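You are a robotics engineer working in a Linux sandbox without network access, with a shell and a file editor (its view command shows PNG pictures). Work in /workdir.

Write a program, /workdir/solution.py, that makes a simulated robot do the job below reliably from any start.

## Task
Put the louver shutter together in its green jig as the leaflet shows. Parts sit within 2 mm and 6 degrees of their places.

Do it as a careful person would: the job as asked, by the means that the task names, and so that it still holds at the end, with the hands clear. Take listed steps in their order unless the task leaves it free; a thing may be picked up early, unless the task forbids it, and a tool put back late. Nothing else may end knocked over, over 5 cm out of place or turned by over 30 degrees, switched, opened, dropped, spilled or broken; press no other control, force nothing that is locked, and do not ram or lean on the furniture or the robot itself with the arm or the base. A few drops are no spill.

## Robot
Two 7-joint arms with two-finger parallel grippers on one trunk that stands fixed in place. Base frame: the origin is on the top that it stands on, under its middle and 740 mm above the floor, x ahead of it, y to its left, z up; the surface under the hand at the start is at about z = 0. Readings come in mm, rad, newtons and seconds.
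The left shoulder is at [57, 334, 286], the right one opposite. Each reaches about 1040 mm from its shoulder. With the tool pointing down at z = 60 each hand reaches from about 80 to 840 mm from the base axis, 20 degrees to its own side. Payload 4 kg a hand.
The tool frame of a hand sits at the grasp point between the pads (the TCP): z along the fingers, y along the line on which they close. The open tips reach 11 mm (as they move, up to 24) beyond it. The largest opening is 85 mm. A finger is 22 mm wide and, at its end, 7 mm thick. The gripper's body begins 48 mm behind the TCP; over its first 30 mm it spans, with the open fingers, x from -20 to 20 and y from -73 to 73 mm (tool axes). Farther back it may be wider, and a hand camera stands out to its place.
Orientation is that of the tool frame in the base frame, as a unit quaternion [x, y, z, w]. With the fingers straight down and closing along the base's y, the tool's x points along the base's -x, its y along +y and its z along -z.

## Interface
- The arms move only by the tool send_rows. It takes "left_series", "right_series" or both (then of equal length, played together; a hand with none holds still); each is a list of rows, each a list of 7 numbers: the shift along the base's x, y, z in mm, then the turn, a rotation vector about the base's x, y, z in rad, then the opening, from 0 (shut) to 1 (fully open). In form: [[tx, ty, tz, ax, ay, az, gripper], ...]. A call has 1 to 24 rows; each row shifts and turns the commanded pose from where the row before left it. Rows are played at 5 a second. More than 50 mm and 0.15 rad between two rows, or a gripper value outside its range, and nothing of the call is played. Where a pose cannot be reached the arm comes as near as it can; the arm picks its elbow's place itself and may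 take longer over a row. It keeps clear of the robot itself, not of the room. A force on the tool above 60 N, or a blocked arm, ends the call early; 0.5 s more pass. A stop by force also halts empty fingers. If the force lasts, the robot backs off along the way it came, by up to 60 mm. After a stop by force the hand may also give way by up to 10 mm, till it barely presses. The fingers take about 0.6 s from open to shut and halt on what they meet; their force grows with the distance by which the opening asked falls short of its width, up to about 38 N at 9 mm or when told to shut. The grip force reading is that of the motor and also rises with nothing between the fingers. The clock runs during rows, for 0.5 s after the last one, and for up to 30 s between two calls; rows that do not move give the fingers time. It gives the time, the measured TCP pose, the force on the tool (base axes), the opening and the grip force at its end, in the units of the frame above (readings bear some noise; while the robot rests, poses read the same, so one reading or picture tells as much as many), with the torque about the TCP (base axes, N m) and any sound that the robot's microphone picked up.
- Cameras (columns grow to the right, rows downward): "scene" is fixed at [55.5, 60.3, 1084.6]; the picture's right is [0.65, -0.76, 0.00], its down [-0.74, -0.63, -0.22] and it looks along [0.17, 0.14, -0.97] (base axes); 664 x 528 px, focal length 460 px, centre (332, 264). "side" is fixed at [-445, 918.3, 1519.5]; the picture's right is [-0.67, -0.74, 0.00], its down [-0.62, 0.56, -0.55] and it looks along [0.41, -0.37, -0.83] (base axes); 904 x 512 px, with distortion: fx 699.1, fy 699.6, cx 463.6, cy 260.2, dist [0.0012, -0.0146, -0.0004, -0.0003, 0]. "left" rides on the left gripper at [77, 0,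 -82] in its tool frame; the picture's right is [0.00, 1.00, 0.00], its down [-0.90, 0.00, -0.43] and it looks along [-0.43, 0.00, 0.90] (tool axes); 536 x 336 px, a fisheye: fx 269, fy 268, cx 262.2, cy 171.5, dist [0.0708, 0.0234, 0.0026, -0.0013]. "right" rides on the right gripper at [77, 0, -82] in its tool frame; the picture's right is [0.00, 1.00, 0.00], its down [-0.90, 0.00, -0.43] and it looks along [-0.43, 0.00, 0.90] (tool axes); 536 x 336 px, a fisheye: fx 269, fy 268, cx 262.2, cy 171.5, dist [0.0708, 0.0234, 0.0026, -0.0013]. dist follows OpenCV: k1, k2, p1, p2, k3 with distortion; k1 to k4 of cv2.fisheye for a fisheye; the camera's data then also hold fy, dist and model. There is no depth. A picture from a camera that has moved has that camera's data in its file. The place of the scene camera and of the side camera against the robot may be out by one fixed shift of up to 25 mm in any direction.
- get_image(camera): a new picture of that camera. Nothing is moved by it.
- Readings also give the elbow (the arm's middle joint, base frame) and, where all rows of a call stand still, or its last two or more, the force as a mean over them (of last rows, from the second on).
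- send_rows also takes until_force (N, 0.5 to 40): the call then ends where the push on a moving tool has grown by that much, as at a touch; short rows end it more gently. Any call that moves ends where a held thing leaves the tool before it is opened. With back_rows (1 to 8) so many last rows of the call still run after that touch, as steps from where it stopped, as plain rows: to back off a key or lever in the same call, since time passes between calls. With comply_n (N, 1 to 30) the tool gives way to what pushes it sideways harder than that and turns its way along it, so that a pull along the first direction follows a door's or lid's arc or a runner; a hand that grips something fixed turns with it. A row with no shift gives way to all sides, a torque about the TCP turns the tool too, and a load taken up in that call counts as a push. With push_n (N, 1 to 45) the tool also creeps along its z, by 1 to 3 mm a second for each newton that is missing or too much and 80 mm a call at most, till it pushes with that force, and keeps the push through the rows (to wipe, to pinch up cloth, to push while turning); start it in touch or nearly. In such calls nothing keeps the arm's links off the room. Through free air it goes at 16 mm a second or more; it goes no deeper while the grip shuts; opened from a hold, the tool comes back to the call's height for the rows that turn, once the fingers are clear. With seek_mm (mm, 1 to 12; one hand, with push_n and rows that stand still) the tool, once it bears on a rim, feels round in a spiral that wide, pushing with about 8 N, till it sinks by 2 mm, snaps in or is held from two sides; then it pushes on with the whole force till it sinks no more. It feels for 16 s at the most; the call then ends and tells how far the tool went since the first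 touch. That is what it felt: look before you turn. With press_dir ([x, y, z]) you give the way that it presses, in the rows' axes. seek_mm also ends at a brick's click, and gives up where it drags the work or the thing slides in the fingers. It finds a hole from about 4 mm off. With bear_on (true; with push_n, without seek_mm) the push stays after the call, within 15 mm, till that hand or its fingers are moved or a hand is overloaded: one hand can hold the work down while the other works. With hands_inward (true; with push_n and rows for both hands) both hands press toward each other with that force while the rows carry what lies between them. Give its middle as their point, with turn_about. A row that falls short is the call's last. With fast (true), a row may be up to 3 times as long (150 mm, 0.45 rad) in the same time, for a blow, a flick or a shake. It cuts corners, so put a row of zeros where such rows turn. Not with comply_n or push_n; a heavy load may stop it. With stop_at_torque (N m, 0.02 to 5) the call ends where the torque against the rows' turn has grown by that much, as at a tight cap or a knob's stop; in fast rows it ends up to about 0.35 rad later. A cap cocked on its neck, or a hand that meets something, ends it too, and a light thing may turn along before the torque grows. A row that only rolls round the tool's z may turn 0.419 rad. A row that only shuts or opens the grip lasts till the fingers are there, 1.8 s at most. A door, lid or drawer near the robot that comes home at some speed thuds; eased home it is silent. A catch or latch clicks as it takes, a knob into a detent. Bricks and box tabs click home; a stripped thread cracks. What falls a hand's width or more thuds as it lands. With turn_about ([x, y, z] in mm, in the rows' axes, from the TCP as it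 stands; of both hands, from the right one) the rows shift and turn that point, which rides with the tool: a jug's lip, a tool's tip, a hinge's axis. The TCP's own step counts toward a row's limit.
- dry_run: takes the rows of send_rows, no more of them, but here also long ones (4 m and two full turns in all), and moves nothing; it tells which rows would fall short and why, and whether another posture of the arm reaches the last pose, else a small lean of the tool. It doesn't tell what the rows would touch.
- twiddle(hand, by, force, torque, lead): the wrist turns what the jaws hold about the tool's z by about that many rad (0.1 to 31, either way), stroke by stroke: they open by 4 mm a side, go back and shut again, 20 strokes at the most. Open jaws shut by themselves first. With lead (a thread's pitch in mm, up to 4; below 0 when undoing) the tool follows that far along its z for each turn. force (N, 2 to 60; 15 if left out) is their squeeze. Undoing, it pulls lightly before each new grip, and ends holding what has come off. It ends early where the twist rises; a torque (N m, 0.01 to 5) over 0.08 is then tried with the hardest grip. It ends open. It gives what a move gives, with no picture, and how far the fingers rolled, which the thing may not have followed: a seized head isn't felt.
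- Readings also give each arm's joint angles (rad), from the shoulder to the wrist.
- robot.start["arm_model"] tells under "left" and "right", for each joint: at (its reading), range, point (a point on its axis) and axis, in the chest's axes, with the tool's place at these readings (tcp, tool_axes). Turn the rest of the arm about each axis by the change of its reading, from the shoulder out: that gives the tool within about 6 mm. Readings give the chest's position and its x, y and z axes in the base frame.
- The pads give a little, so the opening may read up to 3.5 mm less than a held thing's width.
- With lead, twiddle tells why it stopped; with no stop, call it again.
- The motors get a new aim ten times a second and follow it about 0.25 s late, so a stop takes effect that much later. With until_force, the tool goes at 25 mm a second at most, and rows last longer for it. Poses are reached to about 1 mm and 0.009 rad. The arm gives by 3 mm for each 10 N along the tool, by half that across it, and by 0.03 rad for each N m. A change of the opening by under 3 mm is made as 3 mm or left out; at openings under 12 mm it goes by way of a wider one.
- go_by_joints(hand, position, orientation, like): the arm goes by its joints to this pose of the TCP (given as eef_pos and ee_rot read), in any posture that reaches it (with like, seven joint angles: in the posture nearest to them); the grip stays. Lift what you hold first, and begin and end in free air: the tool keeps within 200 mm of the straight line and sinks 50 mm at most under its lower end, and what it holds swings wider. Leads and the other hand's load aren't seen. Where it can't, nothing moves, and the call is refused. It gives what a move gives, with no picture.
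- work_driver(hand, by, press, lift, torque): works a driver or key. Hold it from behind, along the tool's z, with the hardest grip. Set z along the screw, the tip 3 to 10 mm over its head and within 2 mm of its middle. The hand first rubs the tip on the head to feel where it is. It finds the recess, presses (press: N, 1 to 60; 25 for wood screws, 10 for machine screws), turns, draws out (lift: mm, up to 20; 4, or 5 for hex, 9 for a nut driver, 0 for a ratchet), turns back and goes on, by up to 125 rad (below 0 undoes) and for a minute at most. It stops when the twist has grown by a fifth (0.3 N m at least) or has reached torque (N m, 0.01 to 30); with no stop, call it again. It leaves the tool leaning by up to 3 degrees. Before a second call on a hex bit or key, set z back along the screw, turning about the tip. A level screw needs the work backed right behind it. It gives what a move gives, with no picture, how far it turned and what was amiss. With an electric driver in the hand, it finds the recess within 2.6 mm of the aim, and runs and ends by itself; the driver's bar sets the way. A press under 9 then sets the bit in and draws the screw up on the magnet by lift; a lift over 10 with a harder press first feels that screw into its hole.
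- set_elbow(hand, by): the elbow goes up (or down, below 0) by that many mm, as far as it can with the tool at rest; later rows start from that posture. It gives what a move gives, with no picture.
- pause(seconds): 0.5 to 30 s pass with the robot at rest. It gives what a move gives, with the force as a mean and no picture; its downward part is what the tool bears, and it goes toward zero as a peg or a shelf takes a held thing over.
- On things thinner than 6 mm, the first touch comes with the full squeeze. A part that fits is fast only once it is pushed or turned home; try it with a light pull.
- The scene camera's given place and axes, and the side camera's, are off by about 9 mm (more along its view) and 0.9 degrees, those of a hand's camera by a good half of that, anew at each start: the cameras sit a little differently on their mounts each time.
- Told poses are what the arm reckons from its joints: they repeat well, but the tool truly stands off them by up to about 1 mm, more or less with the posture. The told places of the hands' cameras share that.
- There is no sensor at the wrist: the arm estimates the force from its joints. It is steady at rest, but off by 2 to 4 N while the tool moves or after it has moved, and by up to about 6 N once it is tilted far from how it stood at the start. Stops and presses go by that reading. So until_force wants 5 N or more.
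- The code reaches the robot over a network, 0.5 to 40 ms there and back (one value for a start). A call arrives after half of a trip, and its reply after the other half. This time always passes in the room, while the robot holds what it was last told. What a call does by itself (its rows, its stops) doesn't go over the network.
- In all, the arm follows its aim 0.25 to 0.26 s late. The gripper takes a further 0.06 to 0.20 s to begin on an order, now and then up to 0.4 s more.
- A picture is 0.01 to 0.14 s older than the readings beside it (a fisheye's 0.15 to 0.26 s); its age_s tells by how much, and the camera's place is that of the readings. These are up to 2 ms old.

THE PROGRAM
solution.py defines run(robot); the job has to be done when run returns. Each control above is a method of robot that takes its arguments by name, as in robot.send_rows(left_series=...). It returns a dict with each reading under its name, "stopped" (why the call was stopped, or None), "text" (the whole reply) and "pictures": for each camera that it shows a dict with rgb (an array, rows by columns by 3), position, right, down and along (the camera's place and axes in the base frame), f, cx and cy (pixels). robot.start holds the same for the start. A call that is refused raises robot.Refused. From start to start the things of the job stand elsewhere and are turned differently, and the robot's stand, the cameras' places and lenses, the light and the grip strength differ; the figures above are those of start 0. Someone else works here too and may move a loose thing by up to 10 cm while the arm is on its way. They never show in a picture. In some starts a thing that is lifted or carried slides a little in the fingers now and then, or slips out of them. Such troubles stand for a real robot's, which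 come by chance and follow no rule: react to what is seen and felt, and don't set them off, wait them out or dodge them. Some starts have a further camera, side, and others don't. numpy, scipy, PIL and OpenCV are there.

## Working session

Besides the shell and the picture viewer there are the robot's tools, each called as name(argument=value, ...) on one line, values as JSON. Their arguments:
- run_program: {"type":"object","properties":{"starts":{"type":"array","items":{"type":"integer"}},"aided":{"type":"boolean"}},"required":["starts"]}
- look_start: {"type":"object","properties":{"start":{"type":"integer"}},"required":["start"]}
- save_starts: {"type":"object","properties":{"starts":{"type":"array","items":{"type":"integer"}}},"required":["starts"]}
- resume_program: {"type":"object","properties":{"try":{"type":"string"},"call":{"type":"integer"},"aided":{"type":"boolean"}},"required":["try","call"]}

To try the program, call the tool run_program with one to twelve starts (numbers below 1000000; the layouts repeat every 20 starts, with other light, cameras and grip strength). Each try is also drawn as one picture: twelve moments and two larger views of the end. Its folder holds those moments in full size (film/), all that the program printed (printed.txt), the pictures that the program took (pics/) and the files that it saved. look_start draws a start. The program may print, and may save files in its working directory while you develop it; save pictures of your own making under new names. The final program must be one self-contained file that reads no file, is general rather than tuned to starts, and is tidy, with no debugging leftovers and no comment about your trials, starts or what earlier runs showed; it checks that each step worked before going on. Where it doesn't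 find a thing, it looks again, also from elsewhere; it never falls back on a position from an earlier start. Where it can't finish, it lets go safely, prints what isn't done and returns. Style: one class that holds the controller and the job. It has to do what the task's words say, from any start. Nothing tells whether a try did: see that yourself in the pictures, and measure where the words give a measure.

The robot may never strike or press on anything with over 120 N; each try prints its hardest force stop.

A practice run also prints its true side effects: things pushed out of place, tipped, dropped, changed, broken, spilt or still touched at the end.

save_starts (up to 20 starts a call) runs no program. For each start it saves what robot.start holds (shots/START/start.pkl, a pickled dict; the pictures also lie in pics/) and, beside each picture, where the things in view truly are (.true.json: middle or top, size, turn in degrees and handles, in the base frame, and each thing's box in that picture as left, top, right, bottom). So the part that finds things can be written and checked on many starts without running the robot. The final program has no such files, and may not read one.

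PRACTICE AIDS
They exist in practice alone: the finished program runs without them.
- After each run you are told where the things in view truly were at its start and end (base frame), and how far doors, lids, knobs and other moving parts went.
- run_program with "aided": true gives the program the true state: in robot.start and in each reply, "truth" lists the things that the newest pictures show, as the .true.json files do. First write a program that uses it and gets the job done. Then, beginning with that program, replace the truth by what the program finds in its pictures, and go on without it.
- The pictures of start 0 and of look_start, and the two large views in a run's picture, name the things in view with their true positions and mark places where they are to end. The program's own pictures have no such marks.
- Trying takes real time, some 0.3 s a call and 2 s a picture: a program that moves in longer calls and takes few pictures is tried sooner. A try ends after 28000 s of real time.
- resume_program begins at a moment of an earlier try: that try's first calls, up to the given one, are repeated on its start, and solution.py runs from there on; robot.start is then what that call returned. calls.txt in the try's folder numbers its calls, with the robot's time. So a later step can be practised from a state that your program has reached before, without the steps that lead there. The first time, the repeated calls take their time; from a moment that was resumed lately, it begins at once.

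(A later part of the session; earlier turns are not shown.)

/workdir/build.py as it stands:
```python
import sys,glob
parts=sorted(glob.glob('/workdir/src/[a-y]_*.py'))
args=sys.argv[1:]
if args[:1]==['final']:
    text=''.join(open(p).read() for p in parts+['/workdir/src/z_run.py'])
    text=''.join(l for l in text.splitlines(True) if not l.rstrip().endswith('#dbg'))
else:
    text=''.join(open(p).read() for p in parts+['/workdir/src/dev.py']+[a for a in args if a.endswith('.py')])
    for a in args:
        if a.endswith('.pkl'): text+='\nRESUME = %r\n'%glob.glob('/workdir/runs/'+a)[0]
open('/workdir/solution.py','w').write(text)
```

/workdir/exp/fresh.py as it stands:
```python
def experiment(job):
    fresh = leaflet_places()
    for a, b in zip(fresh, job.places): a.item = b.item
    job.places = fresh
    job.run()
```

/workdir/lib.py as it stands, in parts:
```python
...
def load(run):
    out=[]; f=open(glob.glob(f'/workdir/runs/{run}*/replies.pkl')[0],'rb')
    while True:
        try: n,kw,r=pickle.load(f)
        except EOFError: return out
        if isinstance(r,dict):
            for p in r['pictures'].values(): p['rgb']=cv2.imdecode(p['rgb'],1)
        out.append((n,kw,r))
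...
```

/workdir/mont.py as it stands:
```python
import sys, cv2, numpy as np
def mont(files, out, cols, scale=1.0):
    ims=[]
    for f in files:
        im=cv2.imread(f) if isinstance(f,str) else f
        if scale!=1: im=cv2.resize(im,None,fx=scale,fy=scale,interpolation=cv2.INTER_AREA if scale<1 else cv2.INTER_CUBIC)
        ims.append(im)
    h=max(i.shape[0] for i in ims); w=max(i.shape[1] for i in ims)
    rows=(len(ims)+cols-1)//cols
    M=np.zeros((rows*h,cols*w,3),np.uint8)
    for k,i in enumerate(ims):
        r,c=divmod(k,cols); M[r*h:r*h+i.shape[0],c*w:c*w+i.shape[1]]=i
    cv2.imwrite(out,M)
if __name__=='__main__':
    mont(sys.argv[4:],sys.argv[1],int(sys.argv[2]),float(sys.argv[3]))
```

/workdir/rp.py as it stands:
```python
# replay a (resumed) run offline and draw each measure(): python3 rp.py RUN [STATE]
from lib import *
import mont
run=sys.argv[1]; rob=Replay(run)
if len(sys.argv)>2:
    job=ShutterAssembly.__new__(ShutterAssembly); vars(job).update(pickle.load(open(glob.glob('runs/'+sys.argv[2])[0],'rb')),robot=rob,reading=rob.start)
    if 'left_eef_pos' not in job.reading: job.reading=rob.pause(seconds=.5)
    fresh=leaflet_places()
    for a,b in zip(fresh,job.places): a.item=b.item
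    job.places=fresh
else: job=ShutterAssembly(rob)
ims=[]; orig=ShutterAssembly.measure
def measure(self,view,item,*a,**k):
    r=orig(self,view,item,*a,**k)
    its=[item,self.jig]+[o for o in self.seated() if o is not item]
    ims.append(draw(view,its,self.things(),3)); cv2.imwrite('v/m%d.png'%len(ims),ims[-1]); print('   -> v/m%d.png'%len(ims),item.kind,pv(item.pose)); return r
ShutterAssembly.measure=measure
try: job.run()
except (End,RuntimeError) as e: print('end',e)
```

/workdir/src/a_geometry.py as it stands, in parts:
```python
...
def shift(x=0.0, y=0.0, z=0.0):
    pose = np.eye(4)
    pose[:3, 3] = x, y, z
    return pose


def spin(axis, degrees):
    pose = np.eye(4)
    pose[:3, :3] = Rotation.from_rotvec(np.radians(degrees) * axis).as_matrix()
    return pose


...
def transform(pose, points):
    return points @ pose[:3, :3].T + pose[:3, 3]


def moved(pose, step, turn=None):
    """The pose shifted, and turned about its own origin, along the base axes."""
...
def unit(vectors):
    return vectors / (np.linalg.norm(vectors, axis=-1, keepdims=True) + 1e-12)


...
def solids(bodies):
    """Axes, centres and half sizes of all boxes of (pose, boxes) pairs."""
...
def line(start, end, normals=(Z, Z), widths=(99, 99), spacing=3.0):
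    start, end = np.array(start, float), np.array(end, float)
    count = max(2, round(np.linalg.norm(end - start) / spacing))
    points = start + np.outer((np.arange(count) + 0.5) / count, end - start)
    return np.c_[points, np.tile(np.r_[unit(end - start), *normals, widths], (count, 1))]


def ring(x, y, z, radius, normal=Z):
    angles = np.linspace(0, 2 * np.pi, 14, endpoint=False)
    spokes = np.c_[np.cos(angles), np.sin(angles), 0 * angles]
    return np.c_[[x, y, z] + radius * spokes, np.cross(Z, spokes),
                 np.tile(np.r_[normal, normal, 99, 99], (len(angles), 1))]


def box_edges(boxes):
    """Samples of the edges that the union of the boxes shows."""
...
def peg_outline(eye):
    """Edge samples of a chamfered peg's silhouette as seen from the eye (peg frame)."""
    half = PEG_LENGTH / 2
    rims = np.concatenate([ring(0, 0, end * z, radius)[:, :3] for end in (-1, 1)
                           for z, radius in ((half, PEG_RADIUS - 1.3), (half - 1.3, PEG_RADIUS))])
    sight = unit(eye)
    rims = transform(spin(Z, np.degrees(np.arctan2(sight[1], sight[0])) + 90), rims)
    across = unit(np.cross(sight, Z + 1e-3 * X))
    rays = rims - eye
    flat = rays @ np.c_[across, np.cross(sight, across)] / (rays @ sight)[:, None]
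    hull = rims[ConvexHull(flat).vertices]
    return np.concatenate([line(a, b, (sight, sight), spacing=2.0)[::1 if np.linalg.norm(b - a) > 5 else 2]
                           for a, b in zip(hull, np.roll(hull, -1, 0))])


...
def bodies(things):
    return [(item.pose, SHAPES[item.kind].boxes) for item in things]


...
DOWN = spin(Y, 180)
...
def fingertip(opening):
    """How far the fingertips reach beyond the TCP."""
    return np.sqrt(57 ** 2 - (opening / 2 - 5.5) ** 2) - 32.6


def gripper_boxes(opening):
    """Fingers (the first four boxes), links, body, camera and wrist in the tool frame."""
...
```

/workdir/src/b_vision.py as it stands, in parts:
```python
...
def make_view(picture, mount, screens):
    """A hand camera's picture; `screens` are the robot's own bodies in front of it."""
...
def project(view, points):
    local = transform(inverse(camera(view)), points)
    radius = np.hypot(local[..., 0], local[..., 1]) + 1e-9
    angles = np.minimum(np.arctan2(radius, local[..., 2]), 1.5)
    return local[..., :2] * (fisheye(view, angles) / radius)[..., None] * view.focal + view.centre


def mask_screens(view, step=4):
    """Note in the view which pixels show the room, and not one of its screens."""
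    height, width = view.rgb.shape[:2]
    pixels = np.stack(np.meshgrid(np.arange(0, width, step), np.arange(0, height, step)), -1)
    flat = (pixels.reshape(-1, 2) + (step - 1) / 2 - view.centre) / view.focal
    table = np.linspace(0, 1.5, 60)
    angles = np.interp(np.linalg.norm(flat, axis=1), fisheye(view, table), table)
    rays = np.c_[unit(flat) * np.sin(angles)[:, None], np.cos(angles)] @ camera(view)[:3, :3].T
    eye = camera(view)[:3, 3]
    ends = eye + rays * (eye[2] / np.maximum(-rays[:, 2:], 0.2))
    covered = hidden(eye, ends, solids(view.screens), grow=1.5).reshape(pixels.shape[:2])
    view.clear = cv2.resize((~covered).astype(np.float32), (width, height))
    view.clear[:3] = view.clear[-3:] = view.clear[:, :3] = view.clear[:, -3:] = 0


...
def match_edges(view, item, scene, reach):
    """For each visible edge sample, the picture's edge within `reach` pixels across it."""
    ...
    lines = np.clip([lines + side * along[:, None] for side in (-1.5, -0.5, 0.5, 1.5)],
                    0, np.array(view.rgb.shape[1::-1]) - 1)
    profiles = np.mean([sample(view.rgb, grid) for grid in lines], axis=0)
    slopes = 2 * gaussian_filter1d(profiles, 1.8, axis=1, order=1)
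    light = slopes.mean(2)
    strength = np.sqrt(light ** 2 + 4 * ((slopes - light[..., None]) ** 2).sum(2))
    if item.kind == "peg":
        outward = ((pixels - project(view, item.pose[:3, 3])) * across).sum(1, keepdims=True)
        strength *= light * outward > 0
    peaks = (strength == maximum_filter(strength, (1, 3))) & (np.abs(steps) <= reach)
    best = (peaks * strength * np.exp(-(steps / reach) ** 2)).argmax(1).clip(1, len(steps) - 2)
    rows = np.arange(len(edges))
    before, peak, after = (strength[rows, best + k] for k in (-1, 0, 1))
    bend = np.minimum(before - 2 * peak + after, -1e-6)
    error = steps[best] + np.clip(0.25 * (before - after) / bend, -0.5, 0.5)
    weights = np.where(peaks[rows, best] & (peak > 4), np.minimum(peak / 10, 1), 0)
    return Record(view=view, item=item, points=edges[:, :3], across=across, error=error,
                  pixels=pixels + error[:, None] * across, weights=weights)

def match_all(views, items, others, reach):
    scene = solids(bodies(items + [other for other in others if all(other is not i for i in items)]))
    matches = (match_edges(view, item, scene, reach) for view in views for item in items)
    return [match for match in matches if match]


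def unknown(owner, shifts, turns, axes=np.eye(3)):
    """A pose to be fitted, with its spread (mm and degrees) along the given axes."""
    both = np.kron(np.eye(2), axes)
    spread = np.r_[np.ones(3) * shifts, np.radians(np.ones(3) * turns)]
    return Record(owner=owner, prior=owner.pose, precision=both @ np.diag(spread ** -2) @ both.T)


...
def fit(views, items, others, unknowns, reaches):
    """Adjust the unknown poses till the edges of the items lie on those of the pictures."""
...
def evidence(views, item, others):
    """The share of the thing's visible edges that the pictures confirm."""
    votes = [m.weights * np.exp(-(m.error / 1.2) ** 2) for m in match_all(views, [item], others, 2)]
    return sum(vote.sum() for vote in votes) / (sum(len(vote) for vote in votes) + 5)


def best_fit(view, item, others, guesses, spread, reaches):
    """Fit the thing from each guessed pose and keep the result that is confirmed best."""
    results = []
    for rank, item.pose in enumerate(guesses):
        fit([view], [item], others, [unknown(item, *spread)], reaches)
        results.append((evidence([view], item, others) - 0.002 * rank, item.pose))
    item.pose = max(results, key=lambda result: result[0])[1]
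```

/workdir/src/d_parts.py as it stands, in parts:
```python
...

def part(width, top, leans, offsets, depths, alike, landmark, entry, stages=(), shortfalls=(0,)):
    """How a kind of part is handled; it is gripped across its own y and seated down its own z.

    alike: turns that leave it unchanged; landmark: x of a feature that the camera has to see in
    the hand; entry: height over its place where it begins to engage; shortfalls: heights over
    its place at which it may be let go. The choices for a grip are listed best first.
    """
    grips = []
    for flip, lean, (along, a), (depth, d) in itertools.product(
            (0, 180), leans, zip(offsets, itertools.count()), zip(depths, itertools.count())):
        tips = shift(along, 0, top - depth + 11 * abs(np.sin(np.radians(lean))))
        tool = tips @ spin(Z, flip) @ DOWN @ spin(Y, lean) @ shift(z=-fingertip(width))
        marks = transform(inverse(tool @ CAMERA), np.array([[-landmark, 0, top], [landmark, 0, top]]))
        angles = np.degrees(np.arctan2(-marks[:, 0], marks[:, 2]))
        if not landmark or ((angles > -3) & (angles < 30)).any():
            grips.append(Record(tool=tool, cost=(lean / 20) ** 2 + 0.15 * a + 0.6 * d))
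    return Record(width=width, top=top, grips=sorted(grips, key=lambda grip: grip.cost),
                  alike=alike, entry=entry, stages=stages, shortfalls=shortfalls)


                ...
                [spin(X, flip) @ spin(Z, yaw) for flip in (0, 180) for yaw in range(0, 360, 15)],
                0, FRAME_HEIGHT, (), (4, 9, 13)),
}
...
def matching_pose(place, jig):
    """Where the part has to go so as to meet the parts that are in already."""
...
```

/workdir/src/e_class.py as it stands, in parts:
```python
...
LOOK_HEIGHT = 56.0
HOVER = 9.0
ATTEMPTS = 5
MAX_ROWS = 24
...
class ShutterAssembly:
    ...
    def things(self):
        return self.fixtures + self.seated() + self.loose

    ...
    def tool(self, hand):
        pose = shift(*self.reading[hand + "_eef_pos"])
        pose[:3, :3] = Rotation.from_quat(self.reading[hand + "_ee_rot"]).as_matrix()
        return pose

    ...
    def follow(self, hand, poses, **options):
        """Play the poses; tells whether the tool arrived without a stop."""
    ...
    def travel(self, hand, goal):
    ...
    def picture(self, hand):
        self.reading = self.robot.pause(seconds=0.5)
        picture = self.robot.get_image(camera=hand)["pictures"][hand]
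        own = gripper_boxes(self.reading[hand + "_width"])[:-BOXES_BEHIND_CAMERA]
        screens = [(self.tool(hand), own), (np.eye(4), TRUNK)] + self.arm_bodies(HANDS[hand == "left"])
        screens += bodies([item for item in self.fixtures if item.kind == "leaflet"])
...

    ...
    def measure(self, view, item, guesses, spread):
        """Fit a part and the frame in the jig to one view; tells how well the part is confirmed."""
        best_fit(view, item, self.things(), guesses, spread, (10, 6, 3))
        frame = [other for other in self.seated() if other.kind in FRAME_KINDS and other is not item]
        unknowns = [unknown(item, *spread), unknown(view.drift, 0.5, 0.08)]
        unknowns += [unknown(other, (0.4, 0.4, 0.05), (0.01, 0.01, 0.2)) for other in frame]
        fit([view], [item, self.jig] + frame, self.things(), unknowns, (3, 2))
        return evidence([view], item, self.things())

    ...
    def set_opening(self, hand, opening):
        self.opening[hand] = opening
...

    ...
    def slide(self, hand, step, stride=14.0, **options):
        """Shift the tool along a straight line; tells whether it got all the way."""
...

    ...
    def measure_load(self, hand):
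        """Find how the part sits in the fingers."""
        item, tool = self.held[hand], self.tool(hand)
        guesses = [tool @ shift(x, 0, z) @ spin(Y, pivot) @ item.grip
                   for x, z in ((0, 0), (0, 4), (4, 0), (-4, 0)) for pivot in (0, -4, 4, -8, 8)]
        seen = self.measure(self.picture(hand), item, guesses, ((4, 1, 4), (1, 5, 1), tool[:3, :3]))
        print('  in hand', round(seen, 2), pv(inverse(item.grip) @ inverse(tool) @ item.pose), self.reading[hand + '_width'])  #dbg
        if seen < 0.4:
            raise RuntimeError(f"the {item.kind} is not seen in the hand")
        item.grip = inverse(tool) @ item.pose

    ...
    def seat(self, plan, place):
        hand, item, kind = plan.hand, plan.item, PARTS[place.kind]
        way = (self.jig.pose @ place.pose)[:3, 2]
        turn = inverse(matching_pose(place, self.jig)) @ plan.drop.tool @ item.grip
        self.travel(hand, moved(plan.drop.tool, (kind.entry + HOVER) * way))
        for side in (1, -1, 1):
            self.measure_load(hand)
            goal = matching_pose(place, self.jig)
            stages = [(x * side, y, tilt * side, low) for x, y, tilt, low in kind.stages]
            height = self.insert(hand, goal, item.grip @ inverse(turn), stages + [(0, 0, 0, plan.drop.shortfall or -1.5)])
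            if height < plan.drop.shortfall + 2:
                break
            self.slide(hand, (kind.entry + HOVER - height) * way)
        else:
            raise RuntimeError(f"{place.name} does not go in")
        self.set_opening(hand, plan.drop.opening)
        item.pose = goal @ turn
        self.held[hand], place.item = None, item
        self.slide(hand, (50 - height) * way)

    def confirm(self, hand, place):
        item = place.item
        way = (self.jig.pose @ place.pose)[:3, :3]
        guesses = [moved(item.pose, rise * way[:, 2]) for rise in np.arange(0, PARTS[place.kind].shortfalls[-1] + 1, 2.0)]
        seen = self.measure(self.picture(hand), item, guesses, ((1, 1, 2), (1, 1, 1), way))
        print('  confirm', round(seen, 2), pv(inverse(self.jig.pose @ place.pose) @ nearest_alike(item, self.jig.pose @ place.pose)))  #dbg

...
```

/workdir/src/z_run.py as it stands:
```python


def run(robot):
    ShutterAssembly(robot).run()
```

resume_program(try="011_start3", call=129, aided=true)

```text
start 3: the program ran to its end; ended at 284 s after 43 calls; force stops 0; side effects: door peg2 is still touched; picture: runs/013_start3/film.png
truly, at the start (base frame, mm): hinge stile middle [335.0, 257.0, 14.0], turned -177.0 degrees; plain stile middle [306.0, 343.0, 14.0], turned 178.0 degrees; shutter rail middle [445.0, -295.0, 14.0], turned 1.0 degrees; cover strip middle [308.0, 415.0, 5.0], turned 1.0 degrees; shutter rail middle [515.0, -327.0, 14.0], turned -3.0 degrees; cover strip middle [330.0, 515.0, 5.0], turned 12.0 degrees; corner peg middle [515.0, 141.0, 19.0], turned -10.0 degrees; corner peg middle [654.0, -231.0, 19.0], turned -62.0 degrees; corner peg middle [507.0, -185.0, 19.0], turned 98.0 degrees; corner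 peg middle [395.0, -353.0, 19.0], turned 39.0 degrees; louver slat middle [302.0, -226.0, 22.0], turned -90.0 degrees; louver slat middle [302.0, -254.0, 22.0], turned -90.0 degrees; louver slat middle [302.0, -282.0, 22.0], turned -90.0 degrees; louver slat middle [302.0, -310.0, 22.0], turned -90.0 degrees; louver slat middle [302.0, -338.0, 22.0], turned -90.0 degrees; louver slat middle [302.0, -366.0, 22.0], turned -90.0 degrees
truly, at the end (base frame, mm): hinge stile middle [256.0, 21.0, 26.0], turned -90.0 degrees; plain stile middle [415.0, 21.0, 26.0], turned -90.0 degrees; shutter rail middle [338.0, -109.0, 26.0], turned -90.0 degrees; cover strip middle [308.0, 415.0, 5.0], turned 1.0 degrees; shutter rail middle [337.0, 151.0, 26.0], turned -90.0 degrees; cover strip middle [330.0, 515.0, 5.0], turned 12.0 degrees; corner peg middle [515.0, 141.0, 19.0], turned -10.0 degrees; corner peg middle [654.0, -231.0, 19.0], turned -62.0 degrees; corner peg middle [258.0, 147.0, 68.0], turned 170.0 degrees; corner peg middle [395.0, -353.0, 19.0], turned 39.0 degrees; louver slat middle [302.0, -226.0, 22.0], turned -90.0 degrees; louver slat middle [302.0, -254.0, 22.0], turned -90.0 degrees; louver slat middle [302.0, -282.0, 22.0], turned -90.0 degrees; louver slat middle [302.0, -310.0, 22.0], turned -90.0 degrees; louver slat middle [302.0, -338.0, 22.0], turned -90.0 degrees; louver slat middle [302.0, -366.0, 22.0], turned -90.0 degrees
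rail 2 call 129 right cost 0.5 0.2 0.0 grip (4.7 -0.0 18.3 | 180.0 12.0 -0.0) 50 50 0 cpu 0.0
  look 0.9 (444.5 -295.9 14.0 | 0.0 0.0 91.0) moved [-0.2 -0.6  0. ]
  gripped 40.0 21.7 [0.1, 1.1, -0.3] (-0.1 0.2 -0.5 | -0.0 -0.2 0.2)
  in hand 0.84 (0.9 -0.4 -0.1 | 0.1 -0.1 0.1) 40.0
  insert (-0.6 1.8 22.6 | -0.1 3.0 0.0) -> (-1.0 2.1 13.9 | -0.1 3.0 0.0) [-0.6, 0.9, 0.2]
  insert (1.3 1.7 14.1 | 0.3 3.1 -0.1) -> (1.0 1.6 9.1 | 0.4 3.0 0.1) [3.1, 0.6, 2.0]
  insert (-0.9 -0.4 9.6 | 0.0 0.2 0.1) -> (-1.2 -0.0 0.4 | 0.0 0.1 0.1) [-2.5, -0.4, 6.8]
  confirm 0.89 (-0.7 -0.1 0.1 | -0.0 0.0 -0.1)
peg 1 call 154 right cost 0.8 0.0 0.8 grip (0.0 -0.0 26.4 | -180.0 0.0 -90.0) 19.7 19.7 13 cpu 1.2
  look 0.88 (506.3 -185.9 19.0 | -0.0 0.0 108.4) moved [-0.7 -0.8  0. ]
  gripped 10.0 21.7 [-0.4, 0.0, 1.8] (0.1 -0.0 0.5 | -0.2 -0.0 0.2)
  in hand 0.62 (-0.4 -3.5 1.4 | -12.1 0.5 -0.1) 10.0
   [169] stopped: stopped in row 15 (right hand): the force on the tool changed by as much as was asked; the commanded pose now lies on the row's line, as far along as the tool got
  insert (-0.2 -0.2 37.7 | -0.3 -0.2 -0.1) -> (-0.4 1.3 27.6 | -0.2 -0.3 -0.1) [0.0, 1.5, 2.3]
  in hand 0.4 (-0.6 -6.2 1.7 | -12.1 0.3 -0.2) 9.5
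Traceback (most recent call last):
  File "solution.py", line 1159, in run
    experiment(job) if 'experiment' in globals() else job.run()
    ~~~~~~~~~~^^^^^
  File "solution.py", line 1167, in experiment
    job.run()
    ~~~~~~~^^
  File "solution.py", line 1114, in run
    self.fill(place)
    ~~~~~~~~~^^^^^^^
  File "solution.py", line 1105, in fill
    self.seat(plan, place)
    ~~~~~~~~~^^^^^^^^^^^^^
  File "solution.py", line 1072, in seat
    self.measure_load(hand)
    ~~~~~~~~~~~~~~~~~^^^^^^
  File "solution.py", line 1046, in measure_load
    raise RuntimeError(f"the {item.kind} is not seen in the hand")
RuntimeError: the peg is not seen in the hand

calls 172 real 35 cpu 4 robot t 283.5
```

```bash
cd /workdir && python3 rp.py 013_start3 011_start3/state_129.pkl | grep -e '->' | grep v/m
```

```text
   -> v/m1.png rail (338.2 -110.3 48.6 | 0.4 -0.2 0.0)
   -> v/m2.png rail (337.6 -110.0 26.0 | 0.0 -0.0 -0.0)
   -> v/m3.png peg (258.4 153.3 69.0 | -12.1 0.2 -179.9)
   -> v/m4.png peg (258.1 156.0 69.1 | -11.8 0.6 179.8)
```

View /workdir/v/m3.png

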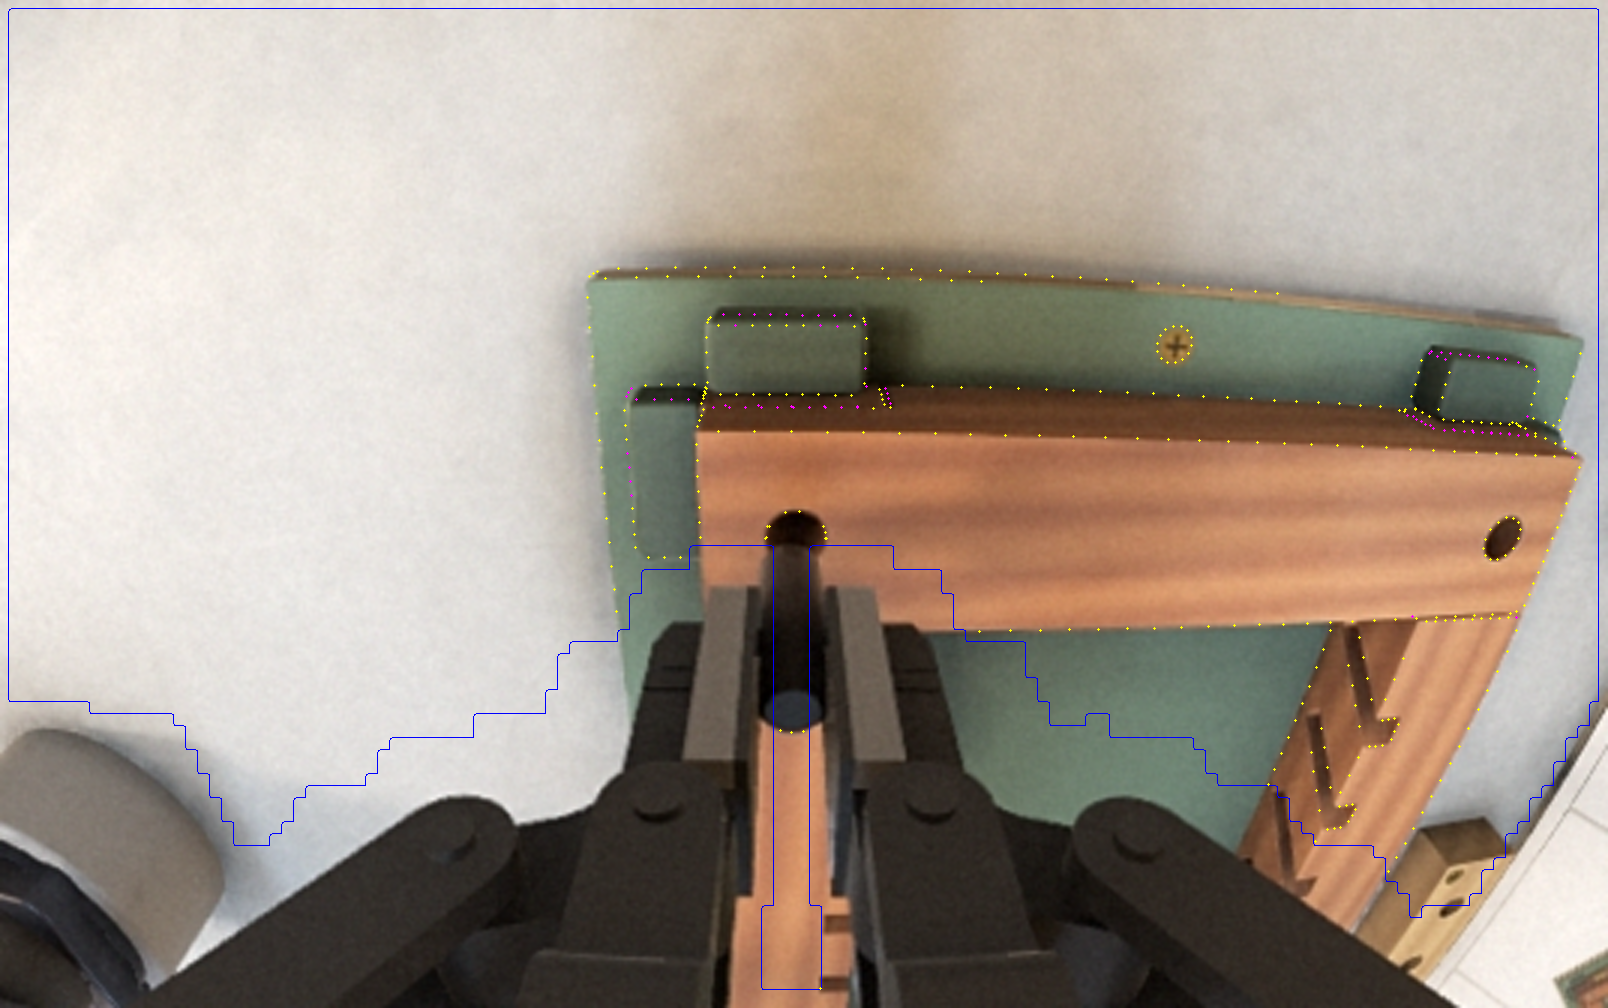

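```bash
cd /workdir && python3 - <<'E'
p='src/d_parts.py'; s=open(p).read()
s=s.replace('''stages=(), shortfalls=(0,)):''','''stages=(), shortfalls=(0,), hover=9):''')
s=s.replace('''stages=stages, shortfalls=shortfalls)''','''stages=stages, shortfalls=shortfalls, hover=hover)''')
s=s.replace('''(), (4, 9, 13)),''','''(), (4, 9, 13), 30),''')
open(p,'w').write(s)
p='src/e_class.py'; s=open(p).read()
s=s.replace('kind.entry + HOVER','kind.entry + kind.hover').replace('HOVER = 9.0\n','')
s=s.replace('''            goal = matching_pose(place, self.jig)
''','''            goal = matching_pose(place, self.jig)
            self.slide(hand, (6 - kind.hover) * way)
''')
open(p,'w').write(s)
E
python3 build.py exp/fresh.py 013_start3/state_154.pkl
```

```text
(no output)
```

resume_program(try="013_start3", call=154, aided=true)

```text
start 3: the program ran to its end; ended at 276 s after 11 calls; force stops 0; side effects: door peg2 is still touched; picture: runs/014_start3/film.png
truly, at the start (base frame, mm): hinge stile middle [335.0, 257.0, 14.0], turned -177.0 degrees; plain stile middle [306.0, 343.0, 14.0], turned 178.0 degrees; shutter rail middle [445.0, -295.0, 14.0], turned 1.0 degrees; cover strip middle [308.0, 415.0, 5.0], turned 1.0 degrees; shutter rail middle [515.0, -327.0, 14.0], turned -3.0 degrees; cover strip middle [330.0, 515.0, 5.0], turned 12.0 degrees; corner peg middle [515.0, 141.0, 19.0], turned -10.0 degrees; corner peg middle [654.0, -231.0, 19.0], turned -62.0 degrees; corner peg middle [507.0, -185.0, 19.0], turned 98.0 degrees; corner peg middle [395.0, -353.0, 19.0], turned 39.0 degrees; louver slat middle [302.0, -226.0, 22.0], turned -90.0 degrees; louver slat middle [302.0, -254.0, 22.0], turned -90.0 degrees; louver slat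 middle [302.0, -282.0, 22.0], turned -90.0 degrees; louver slat middle [302.0, -310.0, 22.0], turned -90.0 degrees; louver slat middle [302.0, -338.0, 22.0], turned -90.0 degrees; louver slat middle [302.0, -366.0, 22.0], turned -90.0 degrees
truly, at the end (base frame, mm): hinge stile middle [256.0, 21.0, 26.0], turned -90.0 degrees; plain stile middle [415.0, 21.0, 26.0], turned -90.0 degrees; shutter rail middle [338.0, -109.0, 26.0], turned -90.0 degrees; cover strip middle [308.0, 415.0, 5.0], turned 1.0 degrees; shutter rail middle [337.0, 151.0, 26.0], turned -90.0 degrees; cover strip middle [330.0, 515.0, 5.0], turned 12.0 degrees; corner peg middle [515.0, 141.0, 19.0], turned -10.0 degrees; corner peg middle [654.0, -231.0, 19.0], turned -62.0 degrees; corner peg middle [258.0, 150.0, 90.0], turned 169.0 degrees; corner peg middle [395.0, -353.0, 19.0], turned 39.0 degrees; louver slat middle [302.0, -226.0, 22.0], turned -90.0 degrees; louver slat middle [302.0, -254.0, 22.0], turned -90.0 degrees; louver slat middle [302.0, -282.0, 22.0], turned -90.0 degrees; louver slat middle [302.0, -310.0, 22.0], turned -90.0 degrees; louver slat middle [302.0, -338.0, 22.0], turned -90.0 degrees; louver slat middle [302.0, -366.0, 22.0], turned -90.0 degrees
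peg 1 call 154 right cost 0.8 0.0 0.8 grip (0.0 -0.0 26.4 | -180.0 0.0 -90.0) 19.7 19.7 13 cpu 1.7
  look 0.88 (506.5 -185.9 19.0 | -0.0 -0.0 108.4) moved [-0.6 -0.8  0. ]
  gripped 9.5 21.9 [-0.5, 0.2, 1.8] (0.3 0.5 0.2 | -0.0 0.2 -0.4)
  in hand 0.38 (-0.2 -0.7 -0.0 | -8.7 -0.1 0.0) 9.5
Traceback (most recent call last):
  File "solution.py", line 1159, in run
    experiment(job) if 'experiment' in globals() else job.run()
    ~~~~~~~~~~^^^^^
  File "solution.py", line 1167, in experiment
    job.run()
    ~~~~~~~^^
  File "solution.py", line 1114, in run
    self.fill(place)
    ~~~~~~~~~^^^^^^^
  File "solution.py", line 1105, in fill
    self.seat(plan, place)
    ~~~~~~~~~^^^^^^^^^^^^^
  File "solution.py", line 1071, in seat
    self.measure_load(hand)
    ~~~~~~~~~~~~~~~~~^^^^^^
  File "solution.py", line 1045, in measure_load
    raise RuntimeError(f"the {item.kind} is not seen in the hand")
RuntimeError: the peg is not seen in the hand

calls 165 real 11 cpu 3 robot t 276.1
```

```bash
cd /workdir && python3 rp.py 014_start3 013_start3/state_154.pkl | grep v/m; python3 -c "
import cv2
im=cv2.imread('v/m1.png'); cv2.imwrite('v/a.png',cv2.resize(im[420:900,560:1040],None,fx=2,fy=2,interpolation=cv2.INTER_NEAREST))"
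```

```text
   -> v/m1.png peg (258.3 151.1 89.6 | -8.4 -0.2 -180.0)
```

View /workdir/v/a.png

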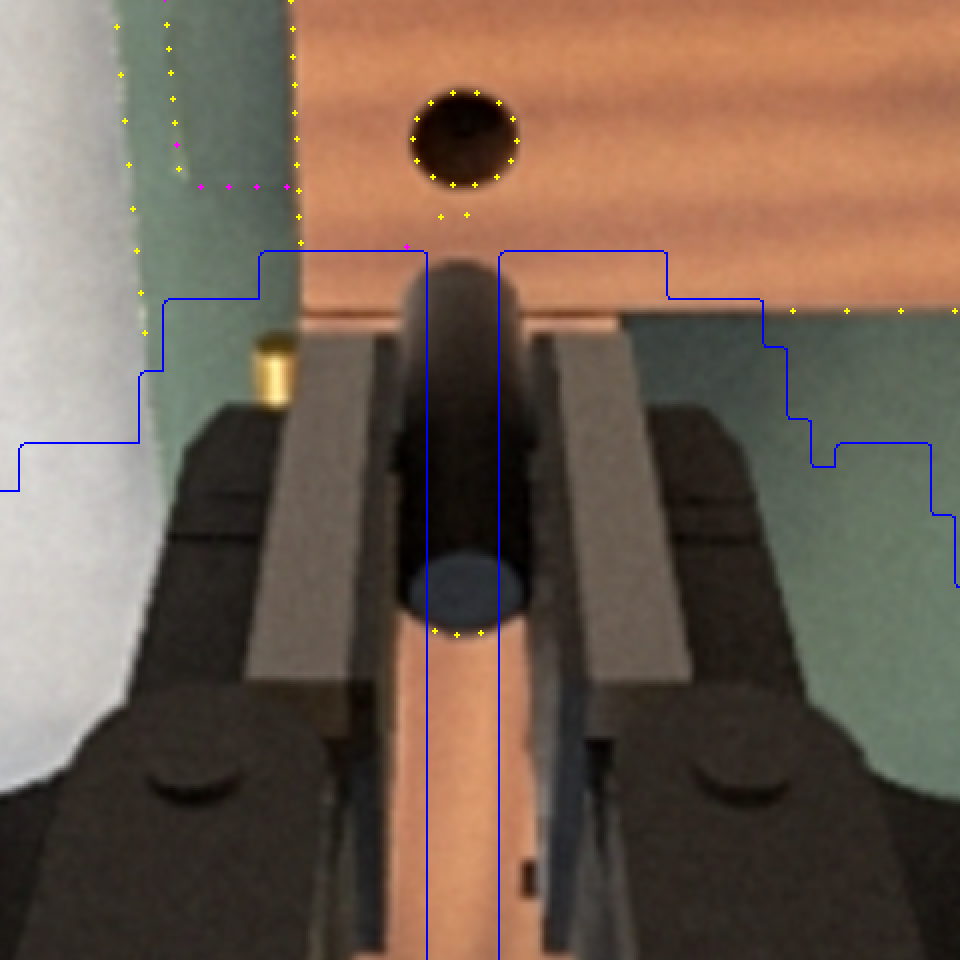

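```bash
cd /workdir && cat > fing.py <<'E'
from lib import *
import mont
st=pickle.load(open('runs/013_start3/state_154.pkl','rb'))
ims=[]
for run,idx in (('014_start3',-1),('013_start3',0),('013_start3',1),('013_start3',3)):
    log=load(run); pics=[(i,r) for i,(n,k,r) in enumerate(log) if n=='get_image']; i,r=pics[idx]; rd=log[i-1][2]
    h=list(r['pictures'])[0]; T=shift(*rd[h+'_eef_pos']); T[:3,:3]=Rotation.from_quat(rd[h+'_ee_rot']).as_matrix()
    v=make_view(r['pictures'][h],st['mount'][h],[]); s=5
    im=cv2.resize(v.rgb[...,::-1].astype(np.uint8),None,fx=s,fy=s,interpolation=cv2.INTER_CUBIC)
    im=np.clip(255*(im/255.)**.7,0,255).astype(np.uint8)
    for b in gripper_boxes(rd[h+'_width'])[:4]:
        e=box_edges([b]); px=project(v,transform(T,e[:,:3]))
        for a in px: cv2.circle(im,tuple(np.round((a+.5)*s-.5).astype(int)),2,(0,255,255),-1)
    print(rd[h+'_width'],fingertip(rd[h+'_width']))
    ims.append(im[170*s:290*s,170*s:360*s])
mont.mont(ims,'v/a.png',2)
E
python3 fing.py
```

```text
9.5 24.395065575889987
70.5 16.02034039370765
40.0 22.524858276461806
39.5 22.59001268345569
```

View /workdir/v/a.png

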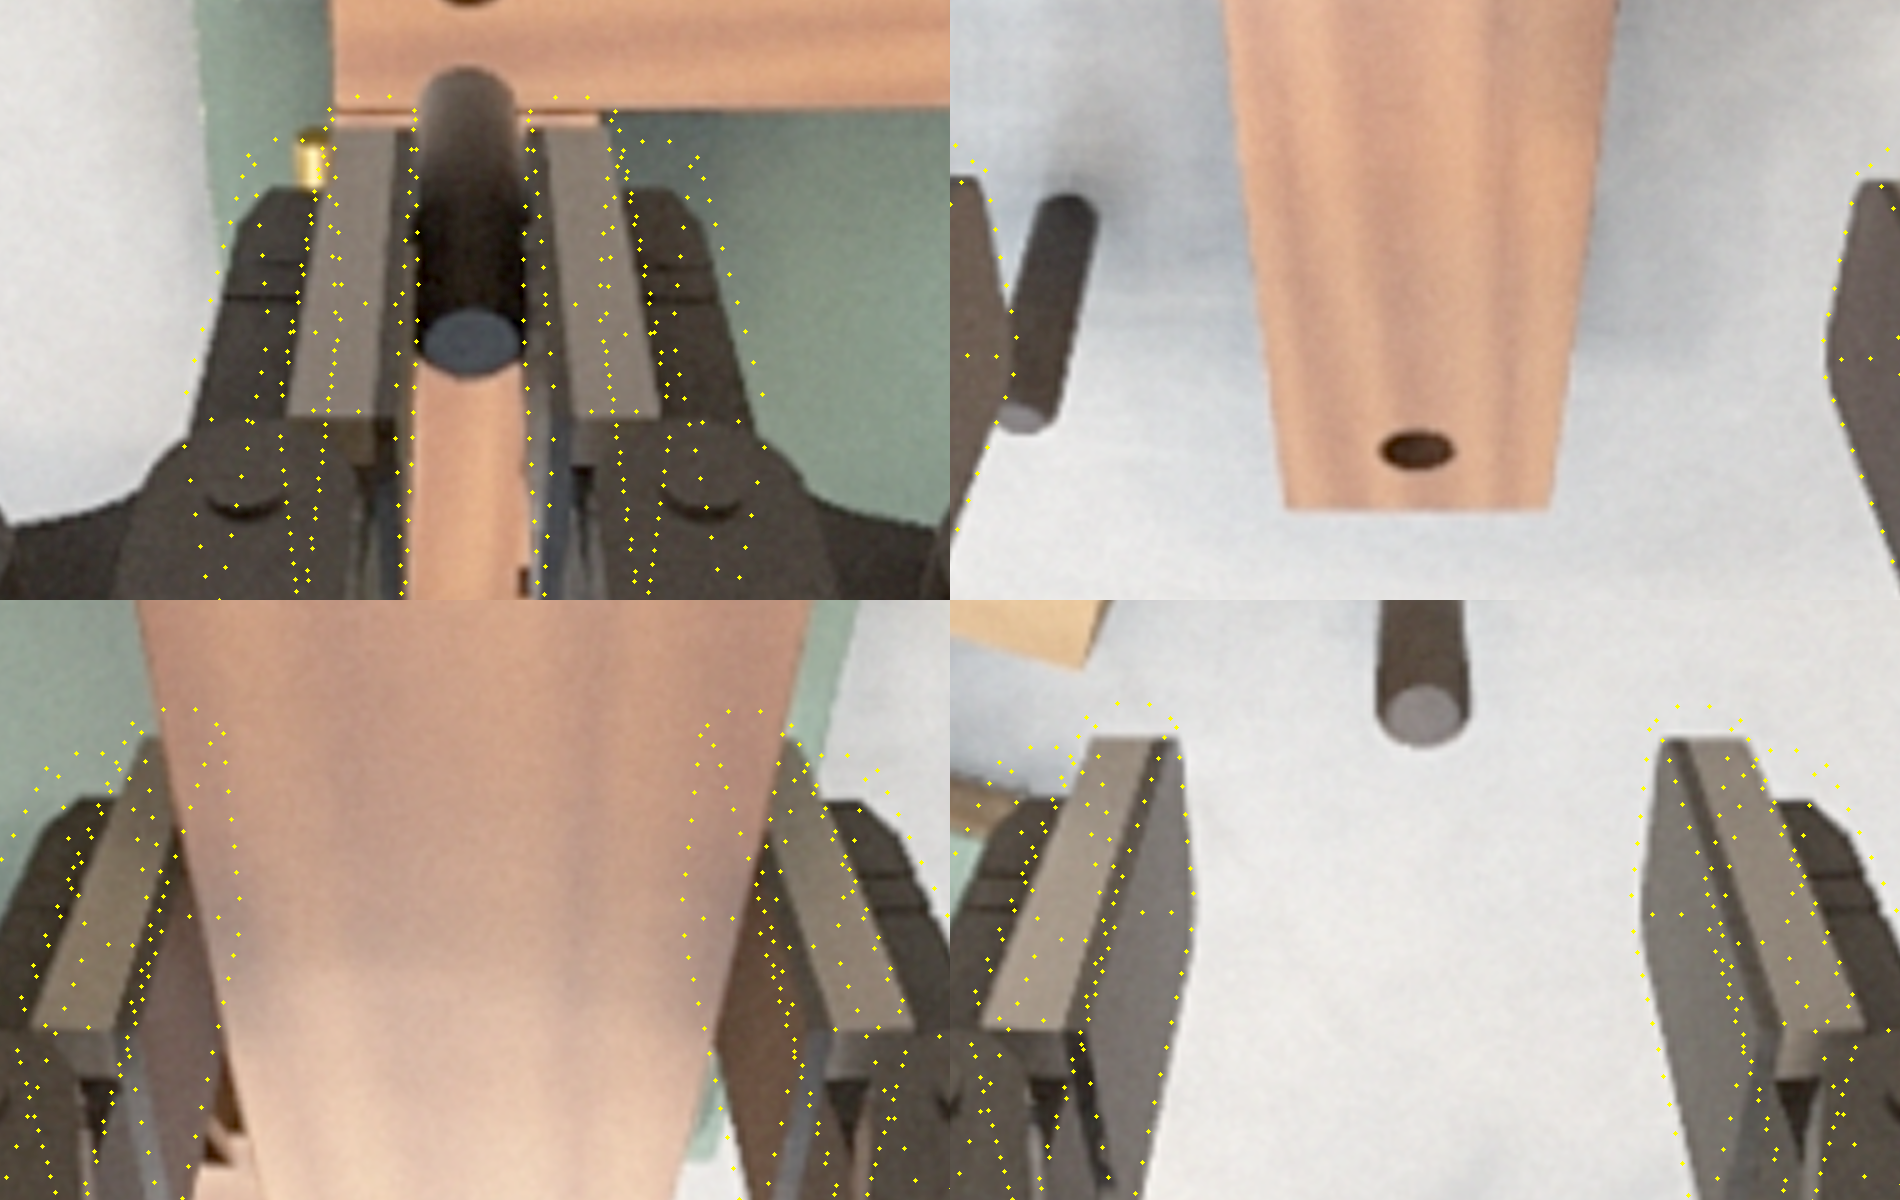

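```bash
cd /workdir && cat > exp/touch.py <<'E'
def experiment(job):
    hand='right'
    for opening in (0,10,34,44,70,85):
        job.opening[hand]=opening
        T=shift(500,-80,50)@spin(Z,180)@DOWN
        job.travel(hand,T); job.set_opening(hand,opening)
        job.slide(hand,(fingertip(opening)+4-job.tool(hand)[2,3])*Z)
        out=[]
        for k in range(14):
            job.follow(hand,[moved(job.tool(hand),-0.9*Z)]*3)
            out.append((round(job.tool(hand)[2,3],1),job.reading[hand+'_ft_force'][2]))
            if out[-1][1]>8: break
        print(opening,job.reading[hand+'_width'],round(fingertip(opening),1),' '.join('%.1f:%.1f'%o for o in out))
        job.slide(hand,25*Z)
E
python3 build.py exp/touch.py 013_start3/state_154.pkl
```

```text
(no output)
```

resume_program(try="013_start3", call=154)

```text
start 3: the program ran to its end; ended at 294 s after 30 calls; force stops 0; side effects: none; picture: runs/015_start3/film.png
truly, at the start (base frame, mm): hinge stile middle [335.0, 257.0, 14.0], turned -177.0 degrees; plain stile middle [306.0, 343.0, 14.0], turned 178.0 degrees; shutter rail middle [445.0, -295.0, 14.0], turned 1.0 degrees; cover strip middle [308.0, 415.0, 5.0], turned 1.0 degrees; shutter rail middle [515.0, -327.0, 14.0], turned -3.0 degrees; cover strip middle [330.0, 515.0, 5.0], turned 12.0 degrees; corner peg middle [515.0, 141.0, 19.0], turned -10.0 degrees; corner peg middle [654.0, -231.0, 19.0], turned -62.0 degrees; corner peg middle [507.0, -185.0, 19.0], turned 98.0 degrees; corner peg middle [395.0, -353.0, 19.0], turned 39.0 degrees; louver slat middle [302.0, -226.0, 22.0], turned -90.0 degrees; louver slat middle [302.0, -254.0, 22.0], turned -90.0 degrees; louver slat middle [302.0, -282.0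, 22.0], turned -90.0 degrees; louver slat middle [302.0, -310.0, 22.0], turned -90.0 degrees; louver slat middle [302.0, -338.0, 22.0], turned -90.0 degrees; louver slat middle [302.0, -366.0, 22.0], turned -90.0 degrees
truly, at the end (base frame, mm): hinge stile middle [256.0, 21.0, 26.0], turned -90.0 degrees; plain stile middle [415.0, 21.0, 26.0], turned -90.0 degrees; shutter rail middle [338.0, -109.0, 26.0], turned -90.0 degrees; cover strip middle [308.0, 415.0, 5.0], turned 1.0 degrees; shutter rail middle [337.0, 151.0, 26.0], turned -90.0 degrees; cover strip middle [330.0, 515.0, 5.0], turned 12.0 degrees; corner peg middle [515.0, 141.0, 19.0], turned -10.0 degrees; corner peg middle [654.0, -231.0, 19.0], turned -62.0 degrees; corner peg middle [507.0, -185.0, 19.0], turned 98.0 degrees; corner peg middle [395.0, -353.0, 19.0], turned 39.0 degrees; louver slat middle [302.0, -226.0, 22.0], turned -90.0 degrees; louver slat middle [302.0, -254.0, 22.0], turned -90.0 degrees; louver slat middle [302.0, -282.0, 22.0], turned -90.0 degrees; louver slat middle [302.0, -310.0, 22.0], turned -90.0 degrees; louver slat middle [302.0, -338.0, 22.0], turned -90.0 degrees; louver slat middle [302.0, -366.0, 22.0], turned -90.0 degrees
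0 0.0 24.1 43.9:32.8
10 10.8 24.4 44.1:33.4
34 36.8 23.2 42.7:33.2
   [169] stopped: stopped in row 2 (right hand): the held thing left the tool; the commanded pose is now the measured one
44 50.0 22.0 40.0:29.2
   [174] stopped: stopped in row 2 (right hand): the held thing left the tool; the commanded pose is now the measured one
70 76.0 16.2 33.8:28.0
   [179] stopped: stopped in row 2 (right hand): the held thing left the tool; the commanded pose is now the measured one
85 85.5 10.8 30.4:31.6
calls 184 real 15 cpu 1 robot t 294.1
```

```bash
cd /workdir && python3 - <<'E'
p='src/a_geometry.py'; s=open(p).read()
s=s.replace('''def ring(x, y, z, radius, normal=Z):
    angles = np.linspace(0, 2 * np.pi, 14, endpoint=False)''','''def ring(x, y, z, radius, normal=Z, count=14):
    angles = np.linspace(0, 2 * np.pi, count, endpoint=False)''')
s=s.replace('''ring(0, 0, end * z, radius)[:, :3] for end''','''ring(0, 0, end * z, radius, count=28)[:, :3] for end''')
s=s.replace('''    return np.concatenate([line(a, b, (sight, sight), spacing=2.0)[::1 if np.linalg.norm(b - a) > 5 else 2]
                           for a, b in zip(hull, np.roll(hull, -1, 0))])''','''    sides = np.roll(hull, -1, 0) - hull
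    counts = np.maximum(np.linalg.norm(sides, axis=1).round().astype(int), 1)
    shares = np.concatenate([(np.arange(count) + 0.5) / count for count in counts])
    hull, sides = np.repeat(hull, counts, 0), np.repeat(sides, counts, 0)
    return np.c_[hull + shares[:, None] * sides, unit(sides), np.tile(np.r_[sight, sight, 99, 99], (len(hull), 1))]''')
open(p,'w').write(s)

p='src/b_vision.py'; s=open(p).read()
s=s.replace('def mask_screens(view, step=4):','def mask_screens(view, step=3):').replace('grow=1.5).reshape','grow=0.7).reshape')
s=s.replace('''    view.clear = cv2.resize((~covered).astype(np.float32), (width, height))''','''    view.clear = cv2.resize((~covered).astype(np.float32), None, fx=step, fy=step)[:height, :width].copy()''')
s=s.replace('''        strength *= light * outward > 0
''','''        strength *= 0.4 * (light * outward > 0)
''')
s=s[:s.index('def best_fit')]+'''def best_fit(view, spread, others, guesses, reaches):
    """Fit the owner of the unknown from each guessed pose and keep the best confirmed result."""
    item, results = spread.owner, []
    for rank, item.pose in enumerate(guesses):
        fit([view], [item], others, [spread], reaches)
        results.append((evidence([view], item, others) - 0.002 * rank, item.pose))
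    item.pose = max(results, key=lambda result: result[0])[1]
'''
open(p,'w').write(s)
p='src/e_class.py'; s=open(p).read()
s=s.replace('''        best_fit(view, item, self.things(), guesses, spread, (10, 6, 3))''','''        best_fit(view, spread, self.things(), guesses, (10, 6, 3))''')
s=s.replace('''[unknown(item, *spread), unknown(view.drift''','''[spread, unknown(view.drift''')
s=s.replace('''        seen = self.measure(self.picture(hand), item, guesses, ((4, 1, 4), (1, 5, 1), tool[:3, :3]))''','''        item.pose = guesses[0]
        seen = self.measure(self.picture(hand), item, guesses, unknown(item, (3, 1, 3), (1, 5, 1), tool[:3, :3]))''')
s=s.replace('''guesses, ((1, 1, 2), (1, 1, 1), way))''','''guesses, unknown(item, (1, 1, 8), (1, 1, 1), way))''')
open(p,'w').write(s)
E
time python3 rp.py 014_start3 013_start3/state_154.pkl; python3 -c "
import cv2
im=cv2.imread('v/m1.png'); cv2.imwrite('v/a.png',cv2.resize(im[480:800,660:940],None,fx=2,fy=2,interpolation=cv2.INTER_NEAREST))"
```

```text
peg 1 call 0 right cost 0.8 0.0 0.8 grip (0.0 -0.0 26.4 | -180.0 0.0 -90.0) 19.7 19.7 13 cpu 1.7
  look 0.93 (506.5 -185.9 19.0 | 0.0 -0.0 108.5) moved [-0.6 -0.8  0. ]
  gripped 9.5 21.9 [-0.5, 0.2, 1.8] (0.4 0.5 0.2 | -0.0 0.2 -0.3)
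   -> v/m1.png peg (258.1 149.4 90.1 | 1.0 -0.1 180.0)
  in hand 0.5 (0.0 1.0 0.5 | 0.7 -0.0 -0.0) 9.5
end 
real	0m3.495s
user	0m3.295s
sys	0m0.265s
```

View /workdir/v/a.png

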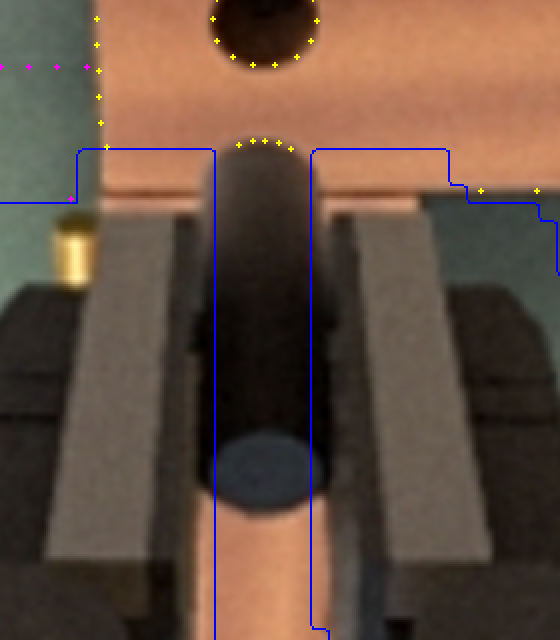

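```bash
cd /workdir && python3 - <<'E'
p='src/b_vision.py'; s=open(p).read()
a=s.index('def match_all'); b=s.index('def unknown')
s=s[:a]+'''def match_all(views, items, others, reach):
    matches = []
    for item in items:
        screens = {other.key: other for other in items + others if other is not item or item.kind != "peg"}
        scene = solids(bodies(screens.values()))
        matches += [match_edges(view, item, scene, reach) for view in views]
    return [match for match in matches if match]


'''+s[b:]
open(p,'w').write(s)
E
python3 rp.py 014_start3 013_start3/state_154.pkl; python3 build.py exp/fresh.py 013_start3/state_154.pkl
```

```text
peg 1 call 0 right cost 0.8 0.0 0.8 grip (0.0 -0.0 26.4 | -180.0 0.0 -90.0) 19.7 19.7 13 cpu 1.5
  look 0.93 (506.6 -185.9 19.0 | 0.0 -0.0 108.5) moved [-0.5 -0.8 -0. ]
  gripped 9.5 21.9 [-0.5, 0.2, 1.8] (0.3 0.5 0.2 | -0.0 0.2 -0.3)
   -> v/m1.png peg (258.3 149.4 90.0 | 1.2 -0.2 180.0)
  in hand 0.71 (-0.1 1.0 0.4 | 1.0 -0.1 -0.0) 9.5
end 
```

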